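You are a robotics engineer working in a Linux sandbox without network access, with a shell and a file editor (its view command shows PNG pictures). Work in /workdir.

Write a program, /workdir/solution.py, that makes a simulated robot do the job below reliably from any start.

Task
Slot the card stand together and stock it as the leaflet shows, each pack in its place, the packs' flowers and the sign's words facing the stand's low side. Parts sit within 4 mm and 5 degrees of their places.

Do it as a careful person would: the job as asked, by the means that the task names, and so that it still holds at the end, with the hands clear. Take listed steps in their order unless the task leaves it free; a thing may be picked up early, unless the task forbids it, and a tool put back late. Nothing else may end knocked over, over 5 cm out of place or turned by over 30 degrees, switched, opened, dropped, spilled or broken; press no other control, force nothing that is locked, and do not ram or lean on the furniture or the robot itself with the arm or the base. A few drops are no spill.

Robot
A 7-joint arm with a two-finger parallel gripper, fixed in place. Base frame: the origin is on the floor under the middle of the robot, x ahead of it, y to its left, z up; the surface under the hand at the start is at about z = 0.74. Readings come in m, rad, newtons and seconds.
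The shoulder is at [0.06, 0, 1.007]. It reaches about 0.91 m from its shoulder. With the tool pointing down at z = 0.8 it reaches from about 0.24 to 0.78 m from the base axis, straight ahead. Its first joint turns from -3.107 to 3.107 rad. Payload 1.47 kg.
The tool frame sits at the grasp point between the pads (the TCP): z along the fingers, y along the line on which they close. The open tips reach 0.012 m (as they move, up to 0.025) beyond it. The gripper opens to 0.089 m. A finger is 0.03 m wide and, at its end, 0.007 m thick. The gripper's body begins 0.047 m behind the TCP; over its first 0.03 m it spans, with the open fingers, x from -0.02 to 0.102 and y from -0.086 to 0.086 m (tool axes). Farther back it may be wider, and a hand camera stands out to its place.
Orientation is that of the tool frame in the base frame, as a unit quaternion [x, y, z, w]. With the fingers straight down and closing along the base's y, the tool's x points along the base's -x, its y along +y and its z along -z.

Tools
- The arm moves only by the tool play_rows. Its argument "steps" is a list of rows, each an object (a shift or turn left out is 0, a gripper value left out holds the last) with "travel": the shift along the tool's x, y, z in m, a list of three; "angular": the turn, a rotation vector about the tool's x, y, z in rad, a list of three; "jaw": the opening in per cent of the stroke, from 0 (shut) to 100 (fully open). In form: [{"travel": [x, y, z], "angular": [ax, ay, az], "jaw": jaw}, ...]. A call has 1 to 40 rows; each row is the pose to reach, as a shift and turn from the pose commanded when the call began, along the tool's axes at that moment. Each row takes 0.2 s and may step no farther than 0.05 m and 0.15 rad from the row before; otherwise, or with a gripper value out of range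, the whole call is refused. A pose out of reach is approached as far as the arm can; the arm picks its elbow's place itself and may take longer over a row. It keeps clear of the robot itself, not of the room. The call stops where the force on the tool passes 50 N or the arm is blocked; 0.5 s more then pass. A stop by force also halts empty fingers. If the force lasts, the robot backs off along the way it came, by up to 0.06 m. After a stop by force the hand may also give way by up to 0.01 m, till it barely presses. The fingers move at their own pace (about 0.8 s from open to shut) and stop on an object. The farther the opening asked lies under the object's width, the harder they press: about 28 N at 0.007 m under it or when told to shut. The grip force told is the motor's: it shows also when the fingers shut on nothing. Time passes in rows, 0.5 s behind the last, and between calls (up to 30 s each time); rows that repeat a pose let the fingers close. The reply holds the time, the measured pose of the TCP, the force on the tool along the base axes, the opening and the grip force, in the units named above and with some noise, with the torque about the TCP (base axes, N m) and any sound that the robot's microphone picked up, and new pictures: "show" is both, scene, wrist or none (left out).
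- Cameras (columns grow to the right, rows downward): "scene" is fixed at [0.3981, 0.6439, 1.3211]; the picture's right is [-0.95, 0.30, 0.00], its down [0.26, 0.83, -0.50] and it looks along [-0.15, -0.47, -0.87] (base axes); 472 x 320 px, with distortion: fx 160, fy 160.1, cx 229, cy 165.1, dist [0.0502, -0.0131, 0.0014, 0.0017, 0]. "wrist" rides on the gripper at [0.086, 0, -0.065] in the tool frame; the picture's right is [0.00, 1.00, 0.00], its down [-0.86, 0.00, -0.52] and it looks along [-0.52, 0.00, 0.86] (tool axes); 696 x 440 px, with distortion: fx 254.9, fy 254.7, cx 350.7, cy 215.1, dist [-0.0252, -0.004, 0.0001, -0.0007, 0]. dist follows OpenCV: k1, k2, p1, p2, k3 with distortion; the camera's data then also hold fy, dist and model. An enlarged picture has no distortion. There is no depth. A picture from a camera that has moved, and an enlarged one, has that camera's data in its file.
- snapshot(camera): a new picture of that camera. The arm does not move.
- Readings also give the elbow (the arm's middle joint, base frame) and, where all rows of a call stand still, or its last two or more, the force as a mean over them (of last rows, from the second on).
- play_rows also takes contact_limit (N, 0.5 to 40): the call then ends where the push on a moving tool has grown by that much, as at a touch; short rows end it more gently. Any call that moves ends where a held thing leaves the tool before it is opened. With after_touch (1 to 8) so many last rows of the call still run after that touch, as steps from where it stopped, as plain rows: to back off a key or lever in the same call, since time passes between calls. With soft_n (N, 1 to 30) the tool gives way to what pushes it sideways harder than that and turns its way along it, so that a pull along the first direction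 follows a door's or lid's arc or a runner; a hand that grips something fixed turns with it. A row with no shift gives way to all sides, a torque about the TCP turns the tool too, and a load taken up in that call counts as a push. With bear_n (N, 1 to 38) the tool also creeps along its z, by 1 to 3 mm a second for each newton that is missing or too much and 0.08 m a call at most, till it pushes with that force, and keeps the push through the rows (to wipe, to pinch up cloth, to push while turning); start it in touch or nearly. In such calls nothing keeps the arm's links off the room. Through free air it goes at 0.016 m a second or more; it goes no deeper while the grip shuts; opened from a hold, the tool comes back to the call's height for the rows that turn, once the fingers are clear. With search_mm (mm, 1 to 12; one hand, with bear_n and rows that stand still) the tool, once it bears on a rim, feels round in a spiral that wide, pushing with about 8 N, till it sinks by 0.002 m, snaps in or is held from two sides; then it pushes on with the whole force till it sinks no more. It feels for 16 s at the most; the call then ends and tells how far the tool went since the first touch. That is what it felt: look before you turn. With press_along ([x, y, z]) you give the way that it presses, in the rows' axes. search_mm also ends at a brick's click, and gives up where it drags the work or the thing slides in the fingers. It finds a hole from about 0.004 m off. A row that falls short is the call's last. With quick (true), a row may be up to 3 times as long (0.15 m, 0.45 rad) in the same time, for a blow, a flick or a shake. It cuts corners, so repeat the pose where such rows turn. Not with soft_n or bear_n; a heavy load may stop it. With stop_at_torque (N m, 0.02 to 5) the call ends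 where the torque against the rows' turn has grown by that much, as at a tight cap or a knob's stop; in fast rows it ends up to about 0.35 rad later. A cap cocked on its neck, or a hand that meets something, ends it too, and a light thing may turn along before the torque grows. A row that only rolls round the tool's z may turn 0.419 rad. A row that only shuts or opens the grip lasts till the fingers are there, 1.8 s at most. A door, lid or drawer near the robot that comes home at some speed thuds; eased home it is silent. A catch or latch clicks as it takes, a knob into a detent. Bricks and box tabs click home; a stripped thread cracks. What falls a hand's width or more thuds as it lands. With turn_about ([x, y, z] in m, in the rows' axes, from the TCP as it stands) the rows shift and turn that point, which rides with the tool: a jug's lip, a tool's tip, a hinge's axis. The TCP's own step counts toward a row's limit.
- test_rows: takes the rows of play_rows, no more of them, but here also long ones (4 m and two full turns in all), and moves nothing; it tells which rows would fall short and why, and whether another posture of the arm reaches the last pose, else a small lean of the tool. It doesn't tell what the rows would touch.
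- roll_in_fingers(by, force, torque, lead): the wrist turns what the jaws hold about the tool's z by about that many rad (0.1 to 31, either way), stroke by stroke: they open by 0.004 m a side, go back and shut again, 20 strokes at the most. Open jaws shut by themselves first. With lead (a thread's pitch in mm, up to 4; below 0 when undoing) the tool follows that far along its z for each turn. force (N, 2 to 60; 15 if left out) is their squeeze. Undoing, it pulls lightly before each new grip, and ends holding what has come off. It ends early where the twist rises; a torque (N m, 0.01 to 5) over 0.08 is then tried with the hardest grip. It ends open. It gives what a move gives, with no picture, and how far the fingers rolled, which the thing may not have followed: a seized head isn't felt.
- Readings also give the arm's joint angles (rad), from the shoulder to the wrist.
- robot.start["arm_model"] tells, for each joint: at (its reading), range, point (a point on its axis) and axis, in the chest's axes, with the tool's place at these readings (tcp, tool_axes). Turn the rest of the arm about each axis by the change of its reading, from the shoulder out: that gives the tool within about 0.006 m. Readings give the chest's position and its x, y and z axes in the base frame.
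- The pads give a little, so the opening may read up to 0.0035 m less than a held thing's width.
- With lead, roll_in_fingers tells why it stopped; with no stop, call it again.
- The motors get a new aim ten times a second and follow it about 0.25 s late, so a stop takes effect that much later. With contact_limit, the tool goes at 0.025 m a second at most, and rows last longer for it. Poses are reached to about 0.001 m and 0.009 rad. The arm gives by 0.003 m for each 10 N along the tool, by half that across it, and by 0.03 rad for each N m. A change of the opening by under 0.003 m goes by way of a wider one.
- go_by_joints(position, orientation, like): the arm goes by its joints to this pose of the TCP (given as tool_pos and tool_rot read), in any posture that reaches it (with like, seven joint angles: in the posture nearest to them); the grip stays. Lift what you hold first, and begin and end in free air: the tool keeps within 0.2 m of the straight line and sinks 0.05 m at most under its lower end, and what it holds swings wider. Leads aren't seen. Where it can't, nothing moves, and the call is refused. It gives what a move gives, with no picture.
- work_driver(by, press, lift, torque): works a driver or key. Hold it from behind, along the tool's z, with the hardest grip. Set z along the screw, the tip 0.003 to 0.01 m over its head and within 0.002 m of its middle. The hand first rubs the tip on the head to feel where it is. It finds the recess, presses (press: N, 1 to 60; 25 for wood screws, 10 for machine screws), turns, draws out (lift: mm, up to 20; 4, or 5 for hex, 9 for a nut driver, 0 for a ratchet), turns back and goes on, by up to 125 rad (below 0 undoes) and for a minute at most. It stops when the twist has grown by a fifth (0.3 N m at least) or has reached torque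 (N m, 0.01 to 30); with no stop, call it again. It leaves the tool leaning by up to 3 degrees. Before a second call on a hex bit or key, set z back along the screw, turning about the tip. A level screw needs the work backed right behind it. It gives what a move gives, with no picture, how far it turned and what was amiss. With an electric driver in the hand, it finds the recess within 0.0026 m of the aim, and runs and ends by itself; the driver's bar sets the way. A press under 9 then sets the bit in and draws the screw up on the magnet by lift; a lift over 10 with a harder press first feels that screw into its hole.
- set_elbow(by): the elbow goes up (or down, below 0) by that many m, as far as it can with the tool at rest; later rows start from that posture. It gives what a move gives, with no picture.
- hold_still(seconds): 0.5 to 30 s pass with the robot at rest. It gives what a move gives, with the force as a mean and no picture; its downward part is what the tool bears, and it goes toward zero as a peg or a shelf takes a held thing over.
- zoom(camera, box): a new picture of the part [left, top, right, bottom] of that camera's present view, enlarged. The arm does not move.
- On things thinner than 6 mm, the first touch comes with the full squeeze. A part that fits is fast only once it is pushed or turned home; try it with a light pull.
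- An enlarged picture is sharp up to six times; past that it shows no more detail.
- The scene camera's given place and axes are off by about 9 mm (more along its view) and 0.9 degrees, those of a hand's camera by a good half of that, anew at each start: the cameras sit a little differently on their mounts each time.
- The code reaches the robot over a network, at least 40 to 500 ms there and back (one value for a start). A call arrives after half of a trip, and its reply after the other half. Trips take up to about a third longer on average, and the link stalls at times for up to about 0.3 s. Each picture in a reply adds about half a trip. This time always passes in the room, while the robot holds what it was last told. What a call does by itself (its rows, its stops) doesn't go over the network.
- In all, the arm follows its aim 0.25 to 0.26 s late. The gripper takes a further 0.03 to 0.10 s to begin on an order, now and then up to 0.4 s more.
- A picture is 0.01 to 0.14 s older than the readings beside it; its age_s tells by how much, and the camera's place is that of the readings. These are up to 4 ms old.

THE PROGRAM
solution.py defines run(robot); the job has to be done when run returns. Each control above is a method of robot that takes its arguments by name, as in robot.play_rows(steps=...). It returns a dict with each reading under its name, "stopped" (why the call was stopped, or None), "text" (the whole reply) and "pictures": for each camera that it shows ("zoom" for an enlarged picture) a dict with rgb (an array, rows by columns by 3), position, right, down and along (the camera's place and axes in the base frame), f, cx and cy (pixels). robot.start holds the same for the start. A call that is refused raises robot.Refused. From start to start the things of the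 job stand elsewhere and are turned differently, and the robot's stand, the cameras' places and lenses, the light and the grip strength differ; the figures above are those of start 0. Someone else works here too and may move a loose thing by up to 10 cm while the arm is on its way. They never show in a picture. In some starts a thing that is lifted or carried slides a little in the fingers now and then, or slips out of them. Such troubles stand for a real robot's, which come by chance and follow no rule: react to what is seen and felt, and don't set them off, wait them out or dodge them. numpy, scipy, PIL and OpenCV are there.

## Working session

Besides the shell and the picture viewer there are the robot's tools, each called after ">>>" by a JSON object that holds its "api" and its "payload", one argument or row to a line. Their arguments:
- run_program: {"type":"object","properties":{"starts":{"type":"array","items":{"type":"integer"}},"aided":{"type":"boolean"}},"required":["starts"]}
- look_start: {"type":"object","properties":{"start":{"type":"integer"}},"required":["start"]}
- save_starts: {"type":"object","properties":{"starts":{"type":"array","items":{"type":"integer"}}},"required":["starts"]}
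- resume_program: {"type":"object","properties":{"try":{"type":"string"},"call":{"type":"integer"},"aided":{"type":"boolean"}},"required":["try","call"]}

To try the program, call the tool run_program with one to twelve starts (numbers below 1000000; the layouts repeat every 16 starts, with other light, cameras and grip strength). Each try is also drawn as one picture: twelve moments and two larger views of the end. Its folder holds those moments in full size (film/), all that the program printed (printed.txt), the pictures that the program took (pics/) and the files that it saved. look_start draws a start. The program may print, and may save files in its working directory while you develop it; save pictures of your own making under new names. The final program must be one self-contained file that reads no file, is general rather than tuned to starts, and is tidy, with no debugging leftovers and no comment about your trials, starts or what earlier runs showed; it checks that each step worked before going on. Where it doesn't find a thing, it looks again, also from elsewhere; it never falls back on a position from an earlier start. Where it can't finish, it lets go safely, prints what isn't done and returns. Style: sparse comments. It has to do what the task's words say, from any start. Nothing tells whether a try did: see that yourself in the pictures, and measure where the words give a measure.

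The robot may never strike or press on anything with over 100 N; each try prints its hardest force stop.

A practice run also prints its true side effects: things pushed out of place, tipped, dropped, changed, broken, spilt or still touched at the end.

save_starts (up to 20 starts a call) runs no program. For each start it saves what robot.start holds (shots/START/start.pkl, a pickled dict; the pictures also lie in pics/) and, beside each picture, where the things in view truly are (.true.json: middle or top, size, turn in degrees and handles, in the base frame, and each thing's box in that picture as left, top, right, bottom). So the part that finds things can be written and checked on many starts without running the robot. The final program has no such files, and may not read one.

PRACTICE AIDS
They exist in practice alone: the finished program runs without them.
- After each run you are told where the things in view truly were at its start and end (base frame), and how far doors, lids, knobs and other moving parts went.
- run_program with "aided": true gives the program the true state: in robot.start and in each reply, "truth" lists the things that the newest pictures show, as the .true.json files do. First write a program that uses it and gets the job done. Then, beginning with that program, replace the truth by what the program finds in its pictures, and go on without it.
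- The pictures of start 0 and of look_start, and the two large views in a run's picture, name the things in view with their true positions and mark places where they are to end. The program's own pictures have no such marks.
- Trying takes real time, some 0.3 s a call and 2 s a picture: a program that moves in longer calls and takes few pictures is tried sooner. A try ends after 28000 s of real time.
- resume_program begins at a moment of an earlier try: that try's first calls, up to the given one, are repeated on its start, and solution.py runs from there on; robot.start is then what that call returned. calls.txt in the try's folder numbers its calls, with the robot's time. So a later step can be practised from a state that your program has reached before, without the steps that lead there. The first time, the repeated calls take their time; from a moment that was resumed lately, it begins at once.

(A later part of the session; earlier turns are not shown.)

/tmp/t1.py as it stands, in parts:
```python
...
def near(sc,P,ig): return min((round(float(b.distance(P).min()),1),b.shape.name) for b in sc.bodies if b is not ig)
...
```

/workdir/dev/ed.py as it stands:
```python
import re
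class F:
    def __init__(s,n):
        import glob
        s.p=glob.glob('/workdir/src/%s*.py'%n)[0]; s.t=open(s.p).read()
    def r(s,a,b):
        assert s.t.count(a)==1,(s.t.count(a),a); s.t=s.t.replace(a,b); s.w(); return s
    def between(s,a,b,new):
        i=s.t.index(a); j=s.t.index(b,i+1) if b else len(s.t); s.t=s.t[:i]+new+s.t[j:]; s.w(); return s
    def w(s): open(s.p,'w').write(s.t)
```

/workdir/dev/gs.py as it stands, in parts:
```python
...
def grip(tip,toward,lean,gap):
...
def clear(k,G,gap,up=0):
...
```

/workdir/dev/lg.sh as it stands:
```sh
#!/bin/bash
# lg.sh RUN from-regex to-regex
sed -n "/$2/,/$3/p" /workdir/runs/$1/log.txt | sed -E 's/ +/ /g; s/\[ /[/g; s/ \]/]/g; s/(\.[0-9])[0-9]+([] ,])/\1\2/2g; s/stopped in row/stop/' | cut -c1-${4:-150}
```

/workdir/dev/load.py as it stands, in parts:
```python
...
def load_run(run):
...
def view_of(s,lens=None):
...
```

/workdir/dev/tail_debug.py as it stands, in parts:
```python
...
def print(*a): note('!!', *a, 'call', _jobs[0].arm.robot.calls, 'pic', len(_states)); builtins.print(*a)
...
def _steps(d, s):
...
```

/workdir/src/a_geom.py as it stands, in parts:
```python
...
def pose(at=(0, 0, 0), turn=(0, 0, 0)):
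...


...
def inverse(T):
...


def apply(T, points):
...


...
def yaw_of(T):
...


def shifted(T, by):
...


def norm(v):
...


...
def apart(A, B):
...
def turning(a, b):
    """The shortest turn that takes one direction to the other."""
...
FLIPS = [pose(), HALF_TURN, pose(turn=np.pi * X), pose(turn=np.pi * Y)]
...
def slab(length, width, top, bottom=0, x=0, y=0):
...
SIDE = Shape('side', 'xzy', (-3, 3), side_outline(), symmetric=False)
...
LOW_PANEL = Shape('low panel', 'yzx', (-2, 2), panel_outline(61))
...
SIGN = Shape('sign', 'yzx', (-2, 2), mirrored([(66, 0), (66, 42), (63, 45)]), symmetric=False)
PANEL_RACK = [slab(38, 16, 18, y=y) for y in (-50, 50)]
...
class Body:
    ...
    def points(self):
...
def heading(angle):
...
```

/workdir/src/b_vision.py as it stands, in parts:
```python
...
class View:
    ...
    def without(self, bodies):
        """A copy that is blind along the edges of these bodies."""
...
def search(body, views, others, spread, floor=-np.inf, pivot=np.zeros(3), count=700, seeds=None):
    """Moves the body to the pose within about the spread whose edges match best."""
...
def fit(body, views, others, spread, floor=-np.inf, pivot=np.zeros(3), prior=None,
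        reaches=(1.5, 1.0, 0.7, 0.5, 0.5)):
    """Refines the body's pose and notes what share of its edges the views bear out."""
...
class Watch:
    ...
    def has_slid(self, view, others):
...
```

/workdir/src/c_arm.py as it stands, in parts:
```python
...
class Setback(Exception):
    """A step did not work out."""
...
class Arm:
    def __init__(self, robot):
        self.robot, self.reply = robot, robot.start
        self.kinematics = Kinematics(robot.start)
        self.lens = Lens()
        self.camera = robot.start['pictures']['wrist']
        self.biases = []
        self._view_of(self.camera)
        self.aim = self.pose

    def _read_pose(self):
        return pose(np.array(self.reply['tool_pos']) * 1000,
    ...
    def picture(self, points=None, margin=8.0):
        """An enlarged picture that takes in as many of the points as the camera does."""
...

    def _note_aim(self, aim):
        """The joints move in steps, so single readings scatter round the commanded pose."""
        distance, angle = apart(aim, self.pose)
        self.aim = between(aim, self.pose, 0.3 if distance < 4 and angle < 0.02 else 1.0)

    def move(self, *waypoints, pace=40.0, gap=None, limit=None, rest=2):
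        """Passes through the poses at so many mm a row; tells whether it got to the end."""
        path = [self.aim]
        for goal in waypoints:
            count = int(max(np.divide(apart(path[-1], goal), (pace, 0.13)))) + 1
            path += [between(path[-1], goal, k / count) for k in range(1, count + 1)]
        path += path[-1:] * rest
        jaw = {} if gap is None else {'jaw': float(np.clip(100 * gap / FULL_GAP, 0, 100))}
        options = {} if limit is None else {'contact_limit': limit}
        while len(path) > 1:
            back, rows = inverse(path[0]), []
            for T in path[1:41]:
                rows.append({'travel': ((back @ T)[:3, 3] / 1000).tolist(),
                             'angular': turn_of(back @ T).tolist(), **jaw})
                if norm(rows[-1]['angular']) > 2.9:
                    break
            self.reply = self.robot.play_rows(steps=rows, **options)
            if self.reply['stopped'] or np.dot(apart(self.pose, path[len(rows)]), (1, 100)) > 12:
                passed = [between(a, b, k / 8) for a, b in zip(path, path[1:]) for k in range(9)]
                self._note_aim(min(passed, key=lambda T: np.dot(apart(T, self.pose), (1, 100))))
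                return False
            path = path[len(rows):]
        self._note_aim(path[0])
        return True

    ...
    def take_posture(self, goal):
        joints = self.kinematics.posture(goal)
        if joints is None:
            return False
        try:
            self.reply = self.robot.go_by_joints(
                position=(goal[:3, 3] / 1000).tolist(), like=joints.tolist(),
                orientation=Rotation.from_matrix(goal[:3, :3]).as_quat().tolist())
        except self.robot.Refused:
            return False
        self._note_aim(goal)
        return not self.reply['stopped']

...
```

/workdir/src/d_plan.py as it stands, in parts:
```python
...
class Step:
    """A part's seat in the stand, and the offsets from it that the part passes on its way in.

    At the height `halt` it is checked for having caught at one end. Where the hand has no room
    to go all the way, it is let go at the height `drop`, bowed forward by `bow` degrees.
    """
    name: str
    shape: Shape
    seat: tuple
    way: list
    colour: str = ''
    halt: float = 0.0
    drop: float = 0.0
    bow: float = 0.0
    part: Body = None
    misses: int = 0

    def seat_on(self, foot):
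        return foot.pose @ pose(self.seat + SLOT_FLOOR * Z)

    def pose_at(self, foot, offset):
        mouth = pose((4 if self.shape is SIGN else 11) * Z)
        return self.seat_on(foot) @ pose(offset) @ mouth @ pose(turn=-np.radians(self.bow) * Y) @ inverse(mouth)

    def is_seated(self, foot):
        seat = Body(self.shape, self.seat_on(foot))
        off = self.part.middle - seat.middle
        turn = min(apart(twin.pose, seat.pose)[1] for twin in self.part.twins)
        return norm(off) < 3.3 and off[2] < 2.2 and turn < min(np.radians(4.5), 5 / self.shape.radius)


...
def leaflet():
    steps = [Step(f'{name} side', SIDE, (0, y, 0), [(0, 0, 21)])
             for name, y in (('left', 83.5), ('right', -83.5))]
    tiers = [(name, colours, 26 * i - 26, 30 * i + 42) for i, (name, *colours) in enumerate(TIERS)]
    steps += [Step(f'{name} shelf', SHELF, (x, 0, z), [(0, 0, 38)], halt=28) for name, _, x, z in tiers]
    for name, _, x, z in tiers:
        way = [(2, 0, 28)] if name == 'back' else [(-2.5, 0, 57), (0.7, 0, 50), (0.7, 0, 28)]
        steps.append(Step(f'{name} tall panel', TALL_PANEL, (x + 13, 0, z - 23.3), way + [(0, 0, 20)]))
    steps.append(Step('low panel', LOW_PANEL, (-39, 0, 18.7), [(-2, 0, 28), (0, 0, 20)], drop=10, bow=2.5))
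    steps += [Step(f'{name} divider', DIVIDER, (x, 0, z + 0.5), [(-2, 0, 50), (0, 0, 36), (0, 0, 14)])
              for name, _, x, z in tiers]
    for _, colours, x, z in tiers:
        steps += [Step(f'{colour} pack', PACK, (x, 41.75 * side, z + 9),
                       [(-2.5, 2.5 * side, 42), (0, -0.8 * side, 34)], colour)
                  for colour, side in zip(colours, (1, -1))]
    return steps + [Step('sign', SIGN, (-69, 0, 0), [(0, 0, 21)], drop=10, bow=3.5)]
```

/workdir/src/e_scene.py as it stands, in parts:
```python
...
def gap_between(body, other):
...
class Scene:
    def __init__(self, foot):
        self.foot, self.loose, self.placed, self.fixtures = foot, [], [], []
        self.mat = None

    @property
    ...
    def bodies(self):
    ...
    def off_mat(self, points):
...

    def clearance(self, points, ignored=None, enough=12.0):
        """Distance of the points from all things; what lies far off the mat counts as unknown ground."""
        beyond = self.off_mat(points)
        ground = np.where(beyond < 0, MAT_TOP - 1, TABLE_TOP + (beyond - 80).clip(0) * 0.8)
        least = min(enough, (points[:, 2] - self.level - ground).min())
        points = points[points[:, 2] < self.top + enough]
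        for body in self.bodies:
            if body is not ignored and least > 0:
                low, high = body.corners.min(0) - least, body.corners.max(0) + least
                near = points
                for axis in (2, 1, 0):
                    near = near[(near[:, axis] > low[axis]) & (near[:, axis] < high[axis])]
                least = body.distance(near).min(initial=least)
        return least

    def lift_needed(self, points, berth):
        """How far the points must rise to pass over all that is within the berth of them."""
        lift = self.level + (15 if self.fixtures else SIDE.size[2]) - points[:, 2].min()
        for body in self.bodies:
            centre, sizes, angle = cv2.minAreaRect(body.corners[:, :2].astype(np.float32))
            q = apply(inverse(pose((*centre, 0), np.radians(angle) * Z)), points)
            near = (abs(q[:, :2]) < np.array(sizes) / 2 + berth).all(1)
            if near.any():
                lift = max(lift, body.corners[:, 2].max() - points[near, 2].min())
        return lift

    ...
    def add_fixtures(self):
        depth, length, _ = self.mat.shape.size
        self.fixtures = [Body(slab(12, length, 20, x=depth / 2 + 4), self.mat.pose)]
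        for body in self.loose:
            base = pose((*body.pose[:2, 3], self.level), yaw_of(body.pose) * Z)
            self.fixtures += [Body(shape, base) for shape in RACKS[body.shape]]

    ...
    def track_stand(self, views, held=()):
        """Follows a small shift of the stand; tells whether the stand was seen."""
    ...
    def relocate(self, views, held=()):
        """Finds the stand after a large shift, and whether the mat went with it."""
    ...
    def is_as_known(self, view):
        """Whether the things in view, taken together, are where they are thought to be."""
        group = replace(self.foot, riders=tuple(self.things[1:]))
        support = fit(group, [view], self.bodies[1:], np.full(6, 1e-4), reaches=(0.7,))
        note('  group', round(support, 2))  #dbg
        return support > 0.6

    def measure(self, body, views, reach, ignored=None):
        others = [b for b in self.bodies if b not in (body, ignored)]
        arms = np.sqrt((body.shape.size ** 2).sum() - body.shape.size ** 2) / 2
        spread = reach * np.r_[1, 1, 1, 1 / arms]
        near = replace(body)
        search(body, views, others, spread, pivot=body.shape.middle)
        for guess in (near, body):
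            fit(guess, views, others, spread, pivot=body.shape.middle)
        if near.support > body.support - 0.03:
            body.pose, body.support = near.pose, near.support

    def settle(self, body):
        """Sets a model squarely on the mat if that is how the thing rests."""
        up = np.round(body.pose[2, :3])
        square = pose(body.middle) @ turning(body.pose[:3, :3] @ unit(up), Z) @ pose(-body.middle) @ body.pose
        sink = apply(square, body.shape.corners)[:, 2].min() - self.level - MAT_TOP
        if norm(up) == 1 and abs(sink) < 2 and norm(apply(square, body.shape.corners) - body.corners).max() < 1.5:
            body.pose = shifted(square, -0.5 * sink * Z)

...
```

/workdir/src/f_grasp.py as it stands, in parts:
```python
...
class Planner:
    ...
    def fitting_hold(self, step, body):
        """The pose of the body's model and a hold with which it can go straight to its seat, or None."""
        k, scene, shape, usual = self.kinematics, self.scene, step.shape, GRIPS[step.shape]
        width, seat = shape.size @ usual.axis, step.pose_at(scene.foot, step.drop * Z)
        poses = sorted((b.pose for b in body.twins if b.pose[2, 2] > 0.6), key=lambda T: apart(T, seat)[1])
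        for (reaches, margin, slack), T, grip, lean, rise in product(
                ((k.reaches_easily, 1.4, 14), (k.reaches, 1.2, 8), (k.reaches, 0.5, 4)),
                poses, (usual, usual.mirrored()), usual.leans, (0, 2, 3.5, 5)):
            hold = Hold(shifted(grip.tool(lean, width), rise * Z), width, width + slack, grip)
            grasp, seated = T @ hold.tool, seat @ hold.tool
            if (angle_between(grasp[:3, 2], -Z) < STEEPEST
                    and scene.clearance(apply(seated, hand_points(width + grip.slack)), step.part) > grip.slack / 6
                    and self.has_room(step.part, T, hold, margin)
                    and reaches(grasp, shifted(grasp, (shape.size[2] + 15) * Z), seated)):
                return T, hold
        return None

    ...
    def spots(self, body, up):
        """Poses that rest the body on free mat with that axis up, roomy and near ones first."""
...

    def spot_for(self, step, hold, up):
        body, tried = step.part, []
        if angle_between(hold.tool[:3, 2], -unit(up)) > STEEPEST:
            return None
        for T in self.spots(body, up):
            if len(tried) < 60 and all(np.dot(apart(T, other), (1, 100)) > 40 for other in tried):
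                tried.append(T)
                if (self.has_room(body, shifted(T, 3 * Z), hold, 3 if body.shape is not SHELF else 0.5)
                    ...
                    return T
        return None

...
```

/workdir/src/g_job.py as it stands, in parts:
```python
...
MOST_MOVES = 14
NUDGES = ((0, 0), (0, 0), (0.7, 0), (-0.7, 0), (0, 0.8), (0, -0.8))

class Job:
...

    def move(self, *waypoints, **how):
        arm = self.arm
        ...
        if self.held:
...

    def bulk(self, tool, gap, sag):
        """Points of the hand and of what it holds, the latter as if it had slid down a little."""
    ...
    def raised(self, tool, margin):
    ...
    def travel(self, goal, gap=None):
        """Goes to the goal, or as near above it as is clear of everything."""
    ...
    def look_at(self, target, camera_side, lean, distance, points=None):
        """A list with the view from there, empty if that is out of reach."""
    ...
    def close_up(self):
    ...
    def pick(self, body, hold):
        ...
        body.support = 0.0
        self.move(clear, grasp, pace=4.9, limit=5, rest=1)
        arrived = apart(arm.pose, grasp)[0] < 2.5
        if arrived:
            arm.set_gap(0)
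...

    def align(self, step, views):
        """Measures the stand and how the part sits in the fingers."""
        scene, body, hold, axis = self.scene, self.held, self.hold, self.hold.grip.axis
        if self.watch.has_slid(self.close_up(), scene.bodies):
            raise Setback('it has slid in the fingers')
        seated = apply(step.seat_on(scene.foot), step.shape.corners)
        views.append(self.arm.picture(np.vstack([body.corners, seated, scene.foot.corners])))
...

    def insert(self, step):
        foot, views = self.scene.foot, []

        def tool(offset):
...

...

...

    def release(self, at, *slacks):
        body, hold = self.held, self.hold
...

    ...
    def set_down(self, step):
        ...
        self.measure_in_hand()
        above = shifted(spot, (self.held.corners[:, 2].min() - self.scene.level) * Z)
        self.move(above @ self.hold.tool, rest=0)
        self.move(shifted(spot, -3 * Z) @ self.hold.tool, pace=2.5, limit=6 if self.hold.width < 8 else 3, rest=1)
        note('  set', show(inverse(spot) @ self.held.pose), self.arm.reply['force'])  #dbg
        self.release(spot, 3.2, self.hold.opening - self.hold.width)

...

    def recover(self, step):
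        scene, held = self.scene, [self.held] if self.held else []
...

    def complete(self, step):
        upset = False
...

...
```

View /workdir/runs/015_start0/film.png

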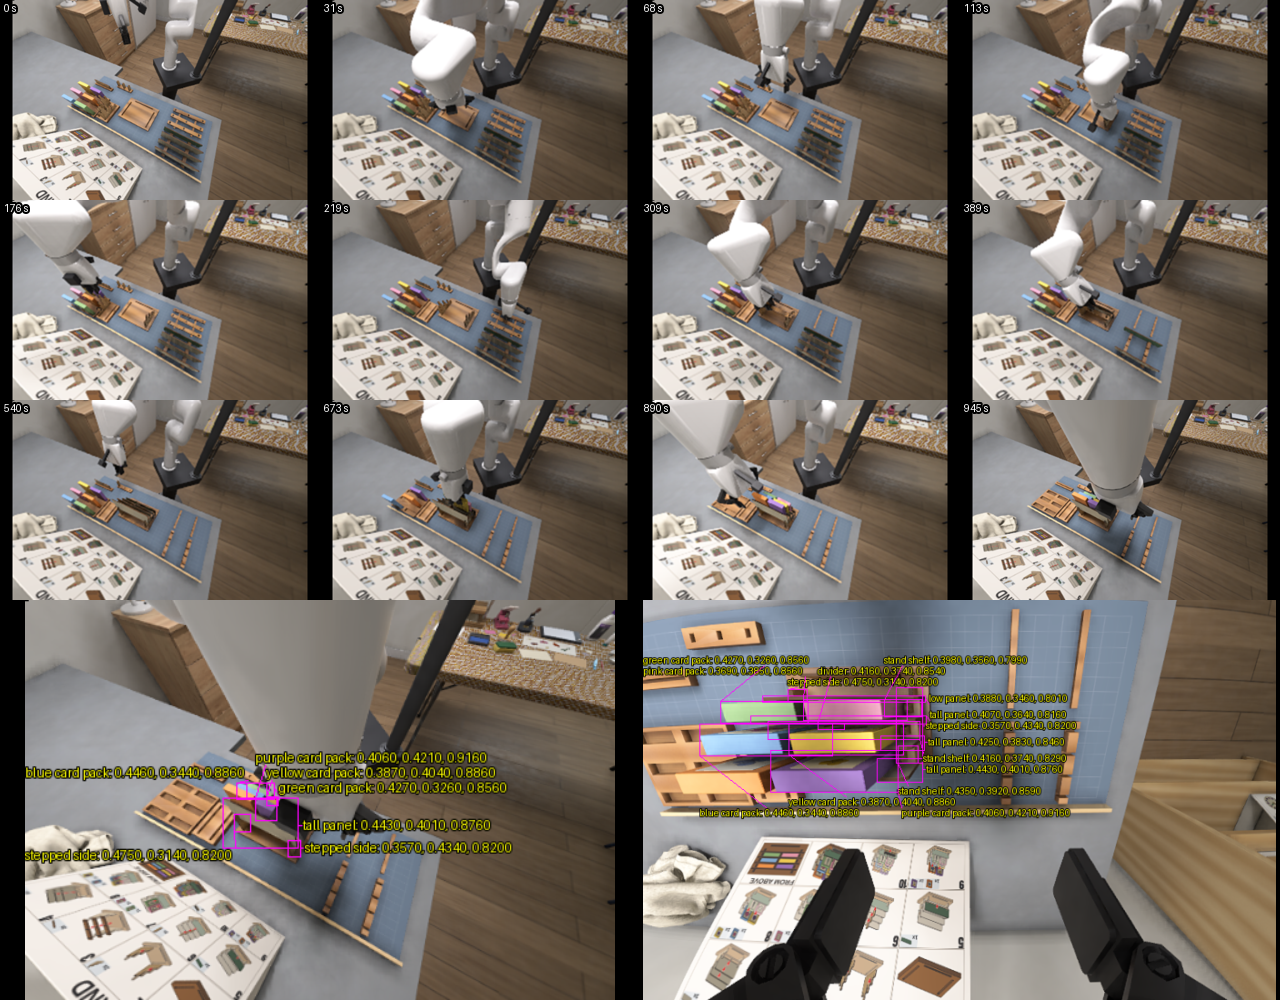

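```bash
cd /workdir && dev/lg.sh 015_start0 "^left side" "^front divider"; cat dev/lay.py | head -30
```

```text
left side 68.5 call 47
 hold True 6.0 20.0 [26. 0. 114.17] [180. 0. 0.] lean 0
 look 0.98 [-0.1 -0.0 -0.0] [-0.0 -0.0 -0.0]
 gap 6.3 6.0 [-0.6, -0.2, -0.3] [0.57 0.1 -0.3] [-0.0 -0.0 -0.1]
 group 0.95
 held 0.9 [-0.25 -0.1 0.0] [-0.1 0.0 0.0]
 foot 0.97 [0.0 -0.3 -0.2] [-0.0 -0.0 0.0]
 held 0.86 [-0.0 -0.1 -0.0] [-0.1 0.0 0.0]
 foot 0.98 [-0.0 0.0 0.0] [-0.0 -0.0 -0.0]
 down [-0. 0.44 10.6] [0. 0.0 0.1] [-0.4, -0.7, -0.2] stop 12:
 held 0.88 [-0.0 0.1 0.0] [0.1 0.0 -0.0]
 foot 0.98 [0.0 0.0 0.1] [-0.0 -0.0 -0.0]
 down [-0.25 0.6 10.2] [0.1 0.0 0.1] [-0.3, 0.1, -0.9] stop 8: 
 held 0.87 [0.0 -0.0 0.0] [-0.0 0.0 0.0]
 foot 0.98 [0.3 0.2 -0.1] [-0.0 -0.0 -0.0]
 down [0.42 0.6 12.9] [0.1 0.0 -0.2] [-0.3, -0.3, 0.3] stop 8: 
!! left side: it has slid in the fingers call 73 pic 29
 foot 0.97 [0.1 -0.1 -0.0] [-0.0 -0.0 0.]
 spot [-61.23 145.6 -1.5] [0. 0. -0.2]
 set [1.01 -0.4 0.0] [-0.1 0.0 -0.] [0.6, 0.0, 5.0]
 seen 0.97 [-60.0 61.7 -3.3] [-0.2 -0.2 -0.0]
 seen 0.98 [-60.2 61.6 -3.6] [0.0 -0.0 -0.1]
orient side [0.986, 0.4, 0.3, 0.3]
hues []
 hold True 6.0 20.0 [26. 0. 114.17] [180. 0. 0.] lean 0
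 gap 6.0 6.0 [-0.5, -0.4, -0.6] [0.33 0.2 0.8] [0.0 -0.1 0.0]
 group 0.95
 held 0.91 [-0.3 -0.2 0.0] [-0.1 0.1 0.1]
 foot 0.97 [-0.2 0.0 0.0] [-0.0 -0.0 -0.0]
 held 0.89 [-0.0 -0.2 -0.0] [-0.1 0.0 0.0]
 foot 0.98 [0.0 -0.0 -0.0] [-0.0 -0.0 0.0]
 down [0.15 0.5 -0.0] [-0.0 0.1 0.0] [-0.5, -1.3, 4.4] None
 foot 0.97 [0.2 -0.2 -0.1] [0.0 -0. -0.1]
 seen 0.97 [0.0 0.7 0.6] [-0.2 -0.1 -0.0]
hues []
right side 169.0 call 103
 hold True 6.0 20.0 [26. 0. 114.17] [180. 0. 0.] lean 0
 look 0.98 [0.5 -0.0 -0.1] [-0.2 -0.3 -0.0]
 gap 6.2 6.0 [-0.2, 0.4, 0.5] [-0.4 -0.55 0.7] [-0.0 0.1 -0.0]
 group 0.88
 held 0.85 [-0.2 -0.1 -0.0] [-0.0 -0.0 0.1]
 foot 0.96 [-0.1 0.7 -0.0] [-0. -0. 0.0]
 held 0.87 [-0.2 -0.5 -0.1] [-0.3 0.0 0.1]
 foot 0.97 [0.0 -0.0 0.0] [0. -0. 0.0]
 down [-0.35 -0.4 0.2] [-0.0 0.1 0.1] [-0.6, -1.1, 6.0] None
 foot 0.97 [-0.4 -0.1 -0.2] [0.0 -0.0 -0.0]
 seen 0.97 [-0.1 -0.6 0.5] [-0.3 0.0 -0.4]
hues []
front shelf 208.4 call 125
 hold True 20.6 34.6 [-0. -6.6 24.62] [-119.2 -119.2 -15.7] lean 15
 look 0.95 [0.4 -0.6 -0.0] [-0.0 -0.0 -0.2]
 gap 20.9 20.6 [-0.5, -0.5, 0.4] [-0.28 0.1 0.5] [0.0 -0.1 -0.0]
 group 0.76
 held 0.93 [-0.0 -0.0 0.0] [0.1 0.0 -0.0]
 foot 0.96 [0.3 -0.0 -0.1] [0. 0. -0.0]
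 held 0.96 [-0.0 -0.1 -0.0] [0.0 0.0 0.0]
 foot 0.94 [-0.0 0.0 -0.1] [0.0 0.0 -0.0]
 held 0.95 [0.0 -0.0 0.0] [0.0 -0.0 0.0]
 foot 0.95 [-0.0 -0.0 0.1] [0.0 0.0 -0.0]
 down [0.02 -0.1 -0.3] [0.0 0.0 -0.1] [0.1, -0.6, 4.2] None
 foot 0.96 [0.0 0.1 0.2] [0.0 0. -0.0]
 seen 0.94 [-0.2 0.2 -0.2] [0.0 -0.6 -0.2]
hues []
middle shelf 247.3 call 148
 hold True 20.6 34.6 [-0. -6.6 24.62] [-119.2 -119.2 -15.7] lean 15
 look 0.95 [0.4 -0.5 -0.] [0. -0.0 -0.1]
 gap 20.9 20.6 [0.4, 0.4, -0.2] [0.09 -0.4 1.2] [0.0 -0.0 -0.1]
 group 0.87
 held 0.93 [-0.0 0.3 0.0] [0.0 -0.0 -0.]
 foot 0.95 [-0.1 0.0 -0.2] [0. -0. 0.1]
 held 0.93 [-0. -0.0 -0.1] [0.0 -0.1 -0.0]
 foot 0.94 [0.0 -0.0 0.0] [0.0 -0. 0.0]
 held 0.94 [0.0 -0.0 -0.0] [-0.0 -0.1 -0.0]
 foot 0.95 [0.0 -0.0 0.0] [0.0 -0. -0.]
 down [0.63 -0.0 -0.0] [-0.0 -0.0 0.0] [-0.2, -0.8, 3.6] None
 foot 0.96 [0.0 0.3 0.0] [0.0 0.0 -0.1]
 seen 0.93 [0.8 0.5 -0.3] [-0.3 -0.7 -0.2]
hues []
back shelf 285.9 call 171
 hold True 20.6 34.6 [-0. -6.6 29.62] [-119.2 -119.2 -15.7] lean 15
 look 0.95 [0.2 -0.4 -0.0] [-0.0 -0.0 -0.1]
 gap 20.6 20.6 [0.4, 0.7, 0.2] [0.71 -0.2 0.4] [0.1 0.0 -0.0]
 group 0.91
 held 0.94 [-0.0 0.0 -0.] [0.0 -0.0 0.0]
 foot 0.96 [-0.0 -0.2 -0.1] [0. -0. 0.1]
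 held 0.94 [0.0 0.0 -0.0] [-0.0 0.0 -0.]
 foot 0.94 [-0.0 -0.0 -0.0] [0. -0. -0.0]
 held 0.94 [-0.0 0. 0.] [-0.0 -0.0 0.0]
 foot 0.96 [-0.0 -0.1 0.0] [0.0 0. -0.]
 down [0.99 -0.0 -0.3] [-0.1 -0.0 -0.2] [-0.8, -2.0, 5.2] None
 foot 0.96 [-0.5 0.3 -0.] [0.0 -0. 0.0]
 seen 0.95 [0.5 0.0 0.1] [-0.0 0.8 -0.1]
hues []
front tall panel 322.8 call 194
 hold True 4.0 18.0 [-0. -10.59 95.7] [-113.4 -113.4 -25.1] lean 25
 look 0.96 [0.1 0.0 -0.0] [0.0 -0.0 -0.0]
 gap 4.1 4.0 [0.4, 0.4, 1.1] [-0.61 -0.8 0.5] [-0.2 0.2 -0.1]
 group 0.88
 held 0.94 [-0.0 -0.1 -0.0] [-0.0 -0.0 -0.0]
 foot 0.96 [0.5 -0.1 -0.1] [0. 0. -0.1]
 held 0.94 [0.0 -0.0 -0.0] [0.0 -0.0 0.0]
 foot 0.96 [-0.0 -0.2 -0.0] [0.0 0. 0.0]
 down [0.62 -0.4 0.1] [-0. -0.1 0.0] [-0.4, -1.3, 4.9] None
 foot 0.95 [0.5 0.4 0.2] [-0. 0.0 -0.1]
 seen 0.97 [-0.9 -0.6 -0.0] [0.2 0.5 0.2]
hues []
middle tall panel 358.6 call 214
 hold True 4.0 18.0 [-0. -10.59 95.7] [-113.4 -113.4 -25.1] lean 25
 look 0.96 [0.0 -0.1 -0.0] [0.0 0. -0.]
 gap 3.9 4.0 [-0.3, 0.0, 0.1] [0.94 0.2 -0.1] [0.0 -0.1 0.0]
 group 0.95
 held 0.94 [-0.0 -0.2 -0.0] [-0.0 -0.0 -0.0]
 foot 0.94 [-0.1 -0.2 -0.2] [0. -0. 0.1]
 held 0.94 [0.0 -0. -0.] [0.0 -0.0 0.0]
 foot 0.95 [-0.3 0.0 -0.0] [0.0 0.0 -0.0]
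 down [0.22 -0.2 0.4] [0.0 -0.0 0.1] [-1.5, -1.2, 5.1] None
 foot 0.94 [-0.6 0.0 0.1] [-0. -0. 0.0]
 seen 0.94 [0.6 0.2 0.3] [0.2 0.0 0.1]
hues []
back tall panel 393.7 call 234
 hold True 4.0 18.0 [-0. -10.59 95.7] [-113.4 -113.4 -25.1] lean 25
 look 0.97 [-0.3 -0.0 -0.0] [0.0 0.0 -0.0]
 gap 3.9 4.0 [0.2, -0.3, 0.7] [-0.15 0.2 0.1] [0.3 -0.2 0.0]
 group 0.93
 held 0.94 [-0.0 -0.3 -0.0] [-0.0 -0.0 -0.0]
 foot 0.96 [0.5 0.0 -0.1] [-0. -0. 0.0]
 held 0.94 [-0.0 -0.1 -0.0] [-0.0 -0.0 0.0]
 foot 0.97 [-0.0 -0.0 0.0] [0. 0. -0.0]
 down [0.57 -0.2 0.2] [-0.0 -0.1 -0.0] [-0.2, -0.5, 4.4] None
 foot 0.94 [-0.1 0.2 0.1] [0.0 -0. -0.1]
 seen 0.97 [0.5 -0.1 0.2] [0.1 -0.0 0.0]
hues []
low panel 429.4 call 256
 hold True 4.0 18.0 [-0. 0. 75.05] [127.2 127.2 0.] lean 0
 look 0.96 [0.0 0.1 0.0] [0.0 0.2 -0.0]
 gap 3.9 4.0 [0.1, 0.1, 0.6] [0.12 0.1 0.3] [0.1 0.1 -0.0]
 group 0.84
 held 0.92 [-0.0 0.2 0.1] [-0.0 -0.0 -0.]
 foot 0.95 [0.5 -0.5 0.0] [-0. 0. 0.0]
 held 0.94 [0.0 0.3 0.0] [0.0 -0.0 0.]
 foot 0.94 [-0.1 -0.1 0.0] [-0.0 0. -0.0]
 down [0.39 0.1 9.9] [-0.1 -2.2 0.1] [0.9, 0.2, -1.1] None
 foot 0.95 [0.1 0.3 0.2] [-0. 0.0 -0.0]
 seen 0.96 [-0.4 -0.4 -0.1] [0.2 -0.1 0.2]
hues []
front divider 464.1 call 276
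exec(open('/workdir/dev/load.py').read())
NAMES={'stepped side':SIDE,'low panel':LOW_PANEL,'tall panel':TALL_PANEL,'stand shelf':SHELF,'divider':DIVIDER}
def layout(n):
    s=pickle.load(open(f'/workdir/shots/{n}/start.pkl','rb'))
    th=[]
    for c in ('scene','wrist'): th+=json.load(open(f'/workdir/shots/{n}/pics/000_{c}.true.json'))['things']
    f=[t for t in th if 'low panel' in t['name']][0]
    c=np.array(f['centre'])*1000; yaw=np.radians(f['yaw'])+np.pi/2
    if heading(yaw)@c<0: yaw+=np.pi
    foot=pose(c,yaw*Z)@pose((-13,-280,-31.5))
    return Kinematics(s),foot
RACKED={SIDE:[(68,-152,1,0),(68,-198,1,np.pi)],DIVIDER:[(-131,y,2,0) for y in(-150,-195,-240)],SIGN:[(-78,-340,1,0)],
 PACK:[(x,y,1,0) for x in(10,64,120) for y in(-272,-367)],TALL_PANEL:[(x,280,1,0) for x in(50,87,124)],LOW_PANEL:[(13,280,1,0)],SHELF:[(x,280,6,0) for x in(-40,-86,-132)]}
```

```bash
cd /workdir && for r in 015_start0 015_start16 015_start4 015_start6; do echo == $r; grep -E "^[a-z].* call|down|!!" runs/$r/log.txt | sed -E 's/ +/ /g; s/\[ /[/g; s/ call.*//; s/ down \[([^]]*)\].*(stop|None).*/(\1)\2/; s/None//; s/(\.[0-9])[0-9]+/\1/g; s/ [0-9.]+$//' | tr '\n' ' '; echo; done
```

```text
== 015_start0
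left side (-0. 0.4 10.6)stop (-0.2 0.6 10.2)stop (0.4 0.6 12.9)stop !! left side: it has slid in the fingers (0.1 0.5 -0.0) right side (-0.3 -0.4 0.2) front shelf (0.0 -0.1 -0.3) middle shelf (0.6 -0.0 -0.0) back shelf (0.9 -0.0 -0.3) front tall panel (0.6 -0.4 0.1) middle tall panel (0.2 -0.2 0.4) back tall panel (0.5 -0.2 0.2) low panel (0.3 0.1 9.9) front divider (0.8 -0.8 0.7) middle divider (0.8 0.1 0.8) back divider (0.6 0.0 1.0) pink pack (0.3 0.1 -0.0) green pack (0.0 -0.1 -0.2) yellow pack (-0.1 0.7 -0.1) blue pack (0.3 -0.1 -0.3) purple pack (0.2 0.7 -0.6) orange pack (0.9 -0.4 0.1) sign (-0.0 0.1 14.5)stop (-0.1 0.4 13.9)stop (1.1 0.7 15.2)stop (-0.4 0.1 10.2) !! sign: the hand cannot get hold of it !! The stand is built and stocked. 
== 015_start16
left side (-0.1 -0.3 0.2) right side (-0.3 0.1 0.1) front shelf !! front shelf: the fingers did not close on it as planned !! front shelf: it has slid in the fingers (-0.7 0.0 -0.1) middle shelf (0.1 -0.2 0.1) back shelf (0.3 -0.8 -0.3) front tall panel !! front tall panel: the fingers did not close on it as planned !! front tall panel: it met something on its way in !! front tall panel: the fingers did not close on it as planned (0.5 0.1 -0.6 ) middle tall panel (-0.2 -0.0 -0.2) back tall panel !! back tall panel: the fingers did not close on it as planned (0.7 -0.0 -0.3) low panel !! low panel: the fingers did not close on it as planned (1.8 -0.5 10.1) front divider (1.3 0.0 0.0) middle divider !! middle divider: it has slid in the fingers (1.1 -0.3 0.7) back divider (-0.1 -0.0 0.7)stop pink pack (0.8 0.9 0.0) green pack (1.5 1.3 -0.0) yellow pack !! yellow pack: it has slid in the fingers (-0.7 0.3 -0.4) blue pack !! blue pack: the fingers did not close on it as planned !! blue pack: it has slid in the fingers (0.0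 -0.0 -0.4) purple pack (-0.0 -0.0 4.5)stop !! purple pack: it has slid in the fingers (0.5 1.5 -0.1) orange pack !! orange pack: the fingers did not close on it as planned (0.3 -0.1 0.1) sign (0.0 0.6 9.9 ) middle divider !! Not done: middle divider, back divider. 
== 015_start4
left side (-0.1 0.2 -0.2) right side (0.3 0.1 0.1) front shelf (0.3 0.2 -0.4) middle shelf (0.5 0.0 -0.5) back shelf (0.2 0.2 -0.7) front tall panel (0.0 -0.1 -0.6) middle tall panel (0.3 -0.1 -0.7) back tall panel (0.9 -0.1 -0.6 ) low panel (0.7 -0.5 9.4) front divider (0.5 -0.2 -0.5) !! front divider: it was not found !! front divider: it met something on its way in !! front divider: it met something on its way in !! front divider: it met something on its way in !! front divider: it met something on its way in !! front divider: it met something on its way in !! Stopped: the front divider could not be put in its place. !! Not done: front divider, middle divider, back divider, pink pack, green pack, yellow pack, blue pack, purple pack, orange pack, sign. 
== 015_start6
left side (0.2 0.2 0.2 ) right side (0.0 -0.3 11.1)stop (-0.0 0.4 0.4) front shelf (0.3 0.2 -0.3) middle shelf (0.0 -0.0 -0.2) back shelf (0.4 0.1 -0.0) front tall panel !! front tall panel: it met something on its way in !! front tall panel: it met something on its way in !! front tall panel: it met something on its way in !! front tall panel: it met something on its way in !! front tall panel: it met something on its way in !! front tall panel: it met something on its way in !! front tall panel: the hand cannot get hold of it !! front tall panel: the hand cannot get hold of it !! Stopped: the front tall panel could not be put in its place. !! Not done: front tall panel, middle tall panel, back tall panel, low panel, front divider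, middle divider, back divider, pink pack, green pack, yellow pack, blue pack, purple pack, orange pack, sign. 
```

```bash
cd /workdir && cat > /tmp/e1.py <<'EOF'
exec(open('/workdir/dev/ed.py').read())
c=F('c')
c.r("""        self.aim = self.pose

""","""        self.aim, self.doubt = self.pose, 1.0

""")
c.between("    def _note_aim","    def move(",'''    def _note_aim(self, aim, drift, scatter):
        """Keeps track of the commanded pose, round which the tool's true place scatters."""
        distance, angle = apart(aim, self.pose)
        self.doubt += drift ** 2
        gain = self.doubt / (self.doubt + scatter ** 2) if distance < 8 else 1.0
        self.doubt = gain * scatter ** 2
        self.aim = between(aim, self.pose, 0.6 if angle < 0.004 else 1.0)
        self.aim[:3, 3] = between(aim, self.pose, gain)[:3, 3]

''')
c.r("""        path += path[-1:] * rest
""","""        length = apart(path[0], path[-1])[0]
        path += path[-1:] * rest
""")
c.r("key=lambda T: np.dot(apart(T, self.pose), (1, 100))))","key=lambda T: np.dot(apart(T, self.pose), (1, 100))), 1, 0.5)")
c.r("""        self._note_aim(path[0])
""","""        if waypoints:
            self._note_aim(path[0], 0.08 + 0.002 * length, 0.45 + 0.04 * min(pace, length))
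""")
c.r("self._note_aim(goal)","self._note_aim(goal, 2, 2)")

d=F('d')
d.between('''    At the height `halt`''','''    """
    name''','''    At the height `mouth` it enters a slot without a bevel, and at `halt` it is checked for having
    caught at one end. Where the hand has no room to go all the way, it is let go at the height
    `drop`, bowed forward by `bow` degrees.
''')
d.r("    halt: float = 0.0\n","    mouth: float = np.inf\n    halt: float = 0.0\n")
d.between("    def pose_at","    def is_seated",'''    def pose_at(self, foot, height, nudge=(0, 0)):
        *sideways, heights = np.array(self.way[::-1]).T
        offset = np.add(nudge, [np.interp(height, heights, values) for values in sideways])
        pivot = pose((4 if self.shape is SIGN else 11) * Z)
        bowed = pivot @ pose(turn=-np.radians(self.bow) * Y) @ inverse(pivot)
        return self.seat_on(foot) @ pose((*offset, height)) @ bowed

''')
d.r("[(0, 0, 21)])\n             for name, y","[(0, 0, 21)], mouth=13.5)\n             for name, y")
d.r("[(-2.5, 0, 57), (0.7, 0, 50), (0.7, 0, 28)]","[(-2.5, 0, 57), (-1.5, 0, 50), (0, 0, 42), (0.4, 0, 36), (0.4, 0, 28)]")
d.r("[(0, 0, 21)], drop=10, bow=3.5)","[(0, 0, 21)], mouth=13.5, drop=10, bow=3.5)")

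f=F('f')
f.r("step.pose_at(scene.foot, step.drop * Z)","step.pose_at(scene.foot, step.drop)")
f.r("    def spot_for(self",'''    def slots(self, body, up):
        """Poses that stand a thin part in a free slot of the panels' rack with that axis up."""
        if np.ptp(body.shape.span) > 4 or up[0]:
            return []
        rest = turning(up, Z) @ pose(-body.shape.middle)
        rest = shifted(rest, (RACK_RESTS[LOW_PANEL] - apply(rest, body.shape.corners)[:, 2].min()) * Z)
        stood = [Body(body.shape, rack.pose @ pose(y * Y) @ flip @ rest)
                 for rack in self.scene.fixtures if rack.shape is PANEL_RACK[0]
                 for y in ((0,) if up[2] else (-50, 50)) for flip in FLIPS[:2]]
        others = [other for other in self.scene.things if other is not body]
        return sorted((b.pose for b in stood if all(gap_between(b, other) > 5 for other in others)),
                      key=lambda T: np.dot(apart(T, body.pose), (1, 100)))

    def spot_for(self''')
f.r("for T in self.spots(body, up):\n            if len(tried) < 60 and all(np.dot(apart(T, other), (1, 100)) > 40","for T in self.slots(body, up) + self.spots(body, up):\n            if len(tried) < 60 and all(np.dot(apart(T, other), (1, 100)) > 35")

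e=F('e')
e.r("        self.mat = None\n","        self.mat = self.back_edge = None\n")
e.between("    def clearance","        points = points[points[:, 2] < self.top",'''    def ground(self, points):
        """The height of the mat, the table, the sloping leaflet behind them, or unknown things far off."""
        beyond, behind = self.off_mat(points), apply(inverse(self.back_edge), points)[:, 0]
        rise = np.maximum(1.45 * (behind - 15), 0.8 * (beyond - 80)).clip(0, 260)
        return self.level + np.where(beyond < 0, MAT_TOP - 1, TABLE_TOP + rise)

    def clearance(self, points, ignored=None, enough=12.0):
        least = min(enough, (points[:, 2] - self.ground(points)).min())
''')
e.r("""        lift = self.level + (15 if self.fixtures else SIDE.size[2]) - points[:, 2].min()
""","""        floor = self.ground(points).clip(self.level + 15) if self.fixtures else self.top
        lift = (floor - points[:, 2]).max()
""")
e.r("""        self.fixtures = [Body(slab(12, length, 20, x=depth / 2 + 4), self.mat.pose)]
""","""        self.back_edge = self.mat.pose @ pose(depth / 2 * X)
        self.fixtures = [Body(slab(12, length, 20, x=4), self.back_edge)]
""")
e.r("""self.bodies[1:], np.full(6, 1e-4), reaches=(0.7,))""","""self.bodies[1:], (1, 1, 1, 0.005, 0.005, 0.005),
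                      pivot=apply(inverse(group.pose), view.tool[:3, 3]), reaches=(1, 0.7, 0.7))""")
e.between("    def measure(self","    def settle",'''    def measure(self, body, views, reach):
        """Fits the model where it is, unless the thing is clearly seen somewhere near."""
        others, middle = [b for b in self.bodies if b is not body], body.shape.middle
        arms = np.sqrt((body.shape.size ** 2).sum() - body.shape.size ** 2) / 2
        spread = reach * np.r_[1, 1, 1, 1 / arms]
        tilted, pushed = replace(body), replace(body)
        search(tilted, views, others, spread, pivot=middle)
        search(pushed, views, others, spread * np.repeat((2.5, 0.1), 3), pivot=middle)
        best = max((tilted, pushed), key=lambda guess: fit(guess, views, others, spread, pivot=middle))
        if fit(body, views, others, (0.7, 0.7, 0.3, 0.01, 0.01, 0.01), pivot=middle) < best.support - 0.05:
            body.pose, body.support = best.pose, best.support

''')

g=F('g')
g.r("NUDGES = ((0, 0), (0, 0), (0.7, 0), (-0.7, 0), (0, 0.8), (0, -0.8))","NUDGES = ((0, 0), (0, 0), (0.7, 0), (-0.7, 0), (0, 0.8), (0, -0.8), (1.4, 0), (-1.4, 0))")
g.r("""        self.move(clear, grasp, pace=4.9, limit=5, rest=1)
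        arrived = apart(arm.pose, grasp)[0] < 2.5
""","""        for goal in (clear, grasp):
            arrived = self.move(goal, pace=4.9, limit=5, rest=1) or apart(arm.pose, goal)[0] < 2.5
            if not arrived:
                break
""")
g.between("    def align(","        seated = apply(step.seat_on",'''    def align(self, step, views):
        """Measures the stand and how the part sits in the fingers."""
        scene, body, hold, axis = self.scene, self.held, self.hold, self.hold.grip.axis
''')
g.between("    def insert(","    def release(",'''    def lower(self, tool_at, bottom, mouth, limit, pace=2.0):
        """Lowers the part, circling at the mouth and wherever it sticks; tells how far down it got."""
        def height():
            return (self.arm.pose - tool_at(0))[2, 3]

        radius = 0.9
        while True:
            top, path = height(), []
            z = top + 1
            while z > bottom:
                share = (mouth + 1.5 - z) / 4
                circling = 0 < share < 1
                z = max(bottom, z - (0.3 if circling else pace))
                path.append(shifted(tool_at(z), radius * share * heading(4.3 * z)) if circling else tool_at(z))
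            if self.move(*path, pace=5, limit=limit, rest=1) or not max(bottom, 0) + 1.2 < height() < top - 1.2:
                note('  down', round(height(), 1), bottom, self.arm.reply['force'], str(self.arm.reply['stopped'])[:4])  #dbg
                return height()
            note('  stuck', round(height(), 1))  #dbg
            mouth, radius = height(), 1.6

    def insert(self, step):
        foot, views, misses = self.scene.foot, [], 0
        halts = [h for h in (step.way[0][2], step.halt, step.drop or -3) if h]

        def tool_at(height):
            return step.pose_at(foot, height, NUDGES[misses]) @ self.hold.tool

        self.travel(tool_at(halts[0]))
        while halts:
            if misses != 1 and self.watch.has_slid(self.close_up(), self.scene.bodies):
                raise Setback('it has slid in the fingers')
            self.align(step, views)
            limit, pace = (5, 4) if halts[0] == step.way[0][2] else (8, 2)
            if self.lower(tool_at, halts[0], step.mouth, limit, pace) < max(halts[0], 0) + 2.2:
                halts.pop(0)
                continue
            misses += 1
            if misses == len(NUDGES):
                raise Setback('it does not go in')
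            views.clear()
            self.move(shifted(self.arm.aim, 5 * Z), pace=2)
        self.release(step.seat_on(foot), self.hold.grip.slack)

''')
g.between("        above = shifted(spot, (self.held.corners","        note('  set'",'''
        def tool_at(height):
            return shifted(spot, height * Z) @ self.hold.tool

        self.move(tool_at((self.arm.aim - tool_at(0))[2, 3]), rest=0)
        if apply(spot, step.shape.corners)[:, 2].min() > self.scene.level:
            self.lower(tool_at, -3, np.inf, 6)
        else:
            self.move(tool_at(-3), pace=2.5, limit=6 if self.hold.width < 8 else 3, rest=1)
''')
g.between("    def recover(","    def complete(",'''    def find_stand(self, turn):
        scene, held, views = self.scene, [self.held] if self.held else [], []
        if scene.track_stand([self.arm.picture(scene.foot.corners, 15)], held):
            return
        self.move(self.raised(self.arm.aim, 40))
        for y in (0, -200, 200):
            views += self.look_at(apply(scene.mat.pose, y * Y), heading(yaw_of(scene.mat.pose) + turn), 16, 450)
            if not y and scene.track_stand(views, held):
                return
        if not scene.relocate(views, held):
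            raise Setback('the stand was not found')

    def recover(self, step):
        lift = self.scene.lift_needed(self.bulk(self.arm.aim, None, 20), 25)
        self.move(shifted(self.arm.aim, max(lift, 0) * Z), pace=6)
        self.find_stand(0.5 * np.sin(step.misses - 1))
        if self.held:
            self.set_down(step)

''')
EOF
python3 /tmp/e1.py && cat > /tmp/c1.py <<'EOF'
exec(open('/workdir/dev/load.py').read())
note=lambda *a:None
for run in sys.argv[1:]:
    S=load_run(run); out=[]
    for i,s in enumerate(S):
        if 'inspect' in s['who'] and 'inspect' not in S[i-1]['who'] and 'align' in S[i-1]['who']:
            sc=scene_of(s); steps=_steps(s,sc); k=[t.name for t in steps].index(s['step']); st=steps[k]
            v=view_of(s); sc.track_stand([v]); r=[]
            for t in steps[k:k+2]:
                if t is not st:
                    st.part.pose=st.seat_on(sc.foot); t.part=Body(t.shape,t.seat_on(sc.foot))
                for vv in (v,v.without([b for b in sc.things if b is not t.part])):
                    t.part.pose=t.seat_on(sc.foot); c=t.part.corners; sc.measure(t.part,[vv],3)
                    r.append('%2d/%.1f%s'%(100*t.part.support,norm(c-t.part.corners).max(),'S' if t.is_seated(sc.foot) else ' '))
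            print(run[4:],i,st.name[:12].ljust(12),*r[:2],'|',*r[2:])
EOF
python3 /tmp/c1.py 015_start0 015_start4 & python3 /tmp/c1.py 015_start16 > /tmp/o2; wait; cat /tmp/o2
```

```text
start0 38 left side    96/0.9S 97/0.9S | 41/15.9  36/12.2 
start0 46 right side   97/1.1S 96/1.0S | 36/6.8  19/0.8S
start0 56 front shelf  94/0.9S 95/0.9S | 72/21.5  54/7.7 
start0 66 middle shelf 93/0.7S 92/0.8S | 83/9.2  73/25.4 
start0 76 back shelf   95/0.8S 95/0.8S | 68/26.0  55/6.6 
start0 84 front tall p 96/0.8S 96/0.7S | 86/16.0  83/17.1 
start0 92 middle tall  92/0.8S 93/0.8S | 78/10.2  62/0.9S
start0 100 back tall pa 97/0.7S 97/0.7S | 87/8.0  83/1.3S
start0 108 low panel    95/0.5S 92/0.8S | 13/21.0  18/22.8 
start0 116 front divide 93/0.7S 92/0.7S | 66/9.0  51/0.6S
start0 124 middle divid 93/0.5S 92/0.5S | 69/7.7  47/0.6S
start0 132 back divider 93/0.3S 92/0.4S | 59/25.6  49/8.4 
start0 140 pink pack    95/0.9S 95/0.9S | 58/19.4  43/17.3 
start0 148 green pack   95/1.5S 92/1.5S | 49/24.6  30/25.5 
start0 156 yellow pack  95/4.8  91/0.6S | 40/12.3  39/24.4 
start0 164 blue pack    96/6.3  95/6.7  | 33/29.3  28/7.3 
start0 173 purple pack  92/4.1S 93/3.8S | 77/8.2  74/9.6 
start0 181 orange pack  95/4.5S 95/4.4S | 74/7.1  32/0.8S
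start0 195 sign         91/0.9S 92/1.0S |
start4 24 left side    90/0.7S 90/0.7S | 30/23.0  28/23.0 
start4 32 right side   87/0.7S 87/0.6S | 30/15.8  12/31.9 
start4 42 front shelf  89/0.6S 89/0.6S | 36/23.4  30/7.1 
start4 52 middle shelf 87/0.7S 86/0.6S | 70/32.5  44/21.8 
start4 62 back shelf   86/1.1S 83/1.1S | 69/26.3  26/13.3 
start4 70 front tall p 94/0.5S 95/0.4S | 75/20.5  78/11.7 
start4 78 middle tall  70/0.9S 73/1.0S | 73/10.5  41/1.9S
start4 88 back tall pa 90/1.1S 92/1.1S |  6/0.5S  0/0.0S
start4 96 low panel    84/0.8S 83/0.9S |  8/22.4   0/0.1S
start4 104 front divide 77/0.7S 75/0.7S | 43/0.6S 53/24.0 
start16 24 left side    97/0.7S 97/0.7S | 39/23.1  34/21.3 
start16 32 right side   97/1.0S 97/1.0S | 39/15.9  16/0.7S
start16 52 front shelf  95/1.2S 94/1.2S | 51/15.9  58/18.7 
start16 63 middle shelf 94/0.6S 93/0.6S | 57/0.6S 56/0.6S
start16 73 back shelf   89/0.7S 89/0.7S | 66/15.3  56/13.6 
start16 94 front tall p 96/0.8S 95/0.9S | 86/13.7  86/14.4 
start16 102 middle tall  90/0.2S 93/0.2S | 76/10.6  55/13.8 
start16 113 back tall pa 97/0.9S 97/0.9S | 89/2.0S 57/1.4S
start16 125 low panel    94/0.6S 93/0.6S | 18/21.8  12/26.5 
start16 133 front divide 93/0.6S 92/0.6S | 58/0.5S 50/14.6 
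start16 147 middle divid 92/0.4S 93/0.4S | 50/10.5  51/15.9 
start16 155 back divider 92/0.7S 91/0.7S | 56/23.7  42/30.6 
start16 163 pink pack    96/2.8S 95/2.7S | 42/16.6  37/17.7 
start16 171 green pack   90/4.2S 81/0.7S | 44/23.2  37/25.4 
start16 187 yellow pack  95/1.8S 91/1.9S | 73/13.0  63/9.0 
start16 206 blue pack    94/1.3S 89/1.3S | 63/17.4  52/12.6 
start16 225 purple pack  92/0.5S 94/0.6S | 85/10.8  83/11.3 
start16 236 orange pack  95/1.1S 95/1.1S | 74/8.8  38/1.4S
start16 244 sign         92/0.9S 91/0.9S |
```

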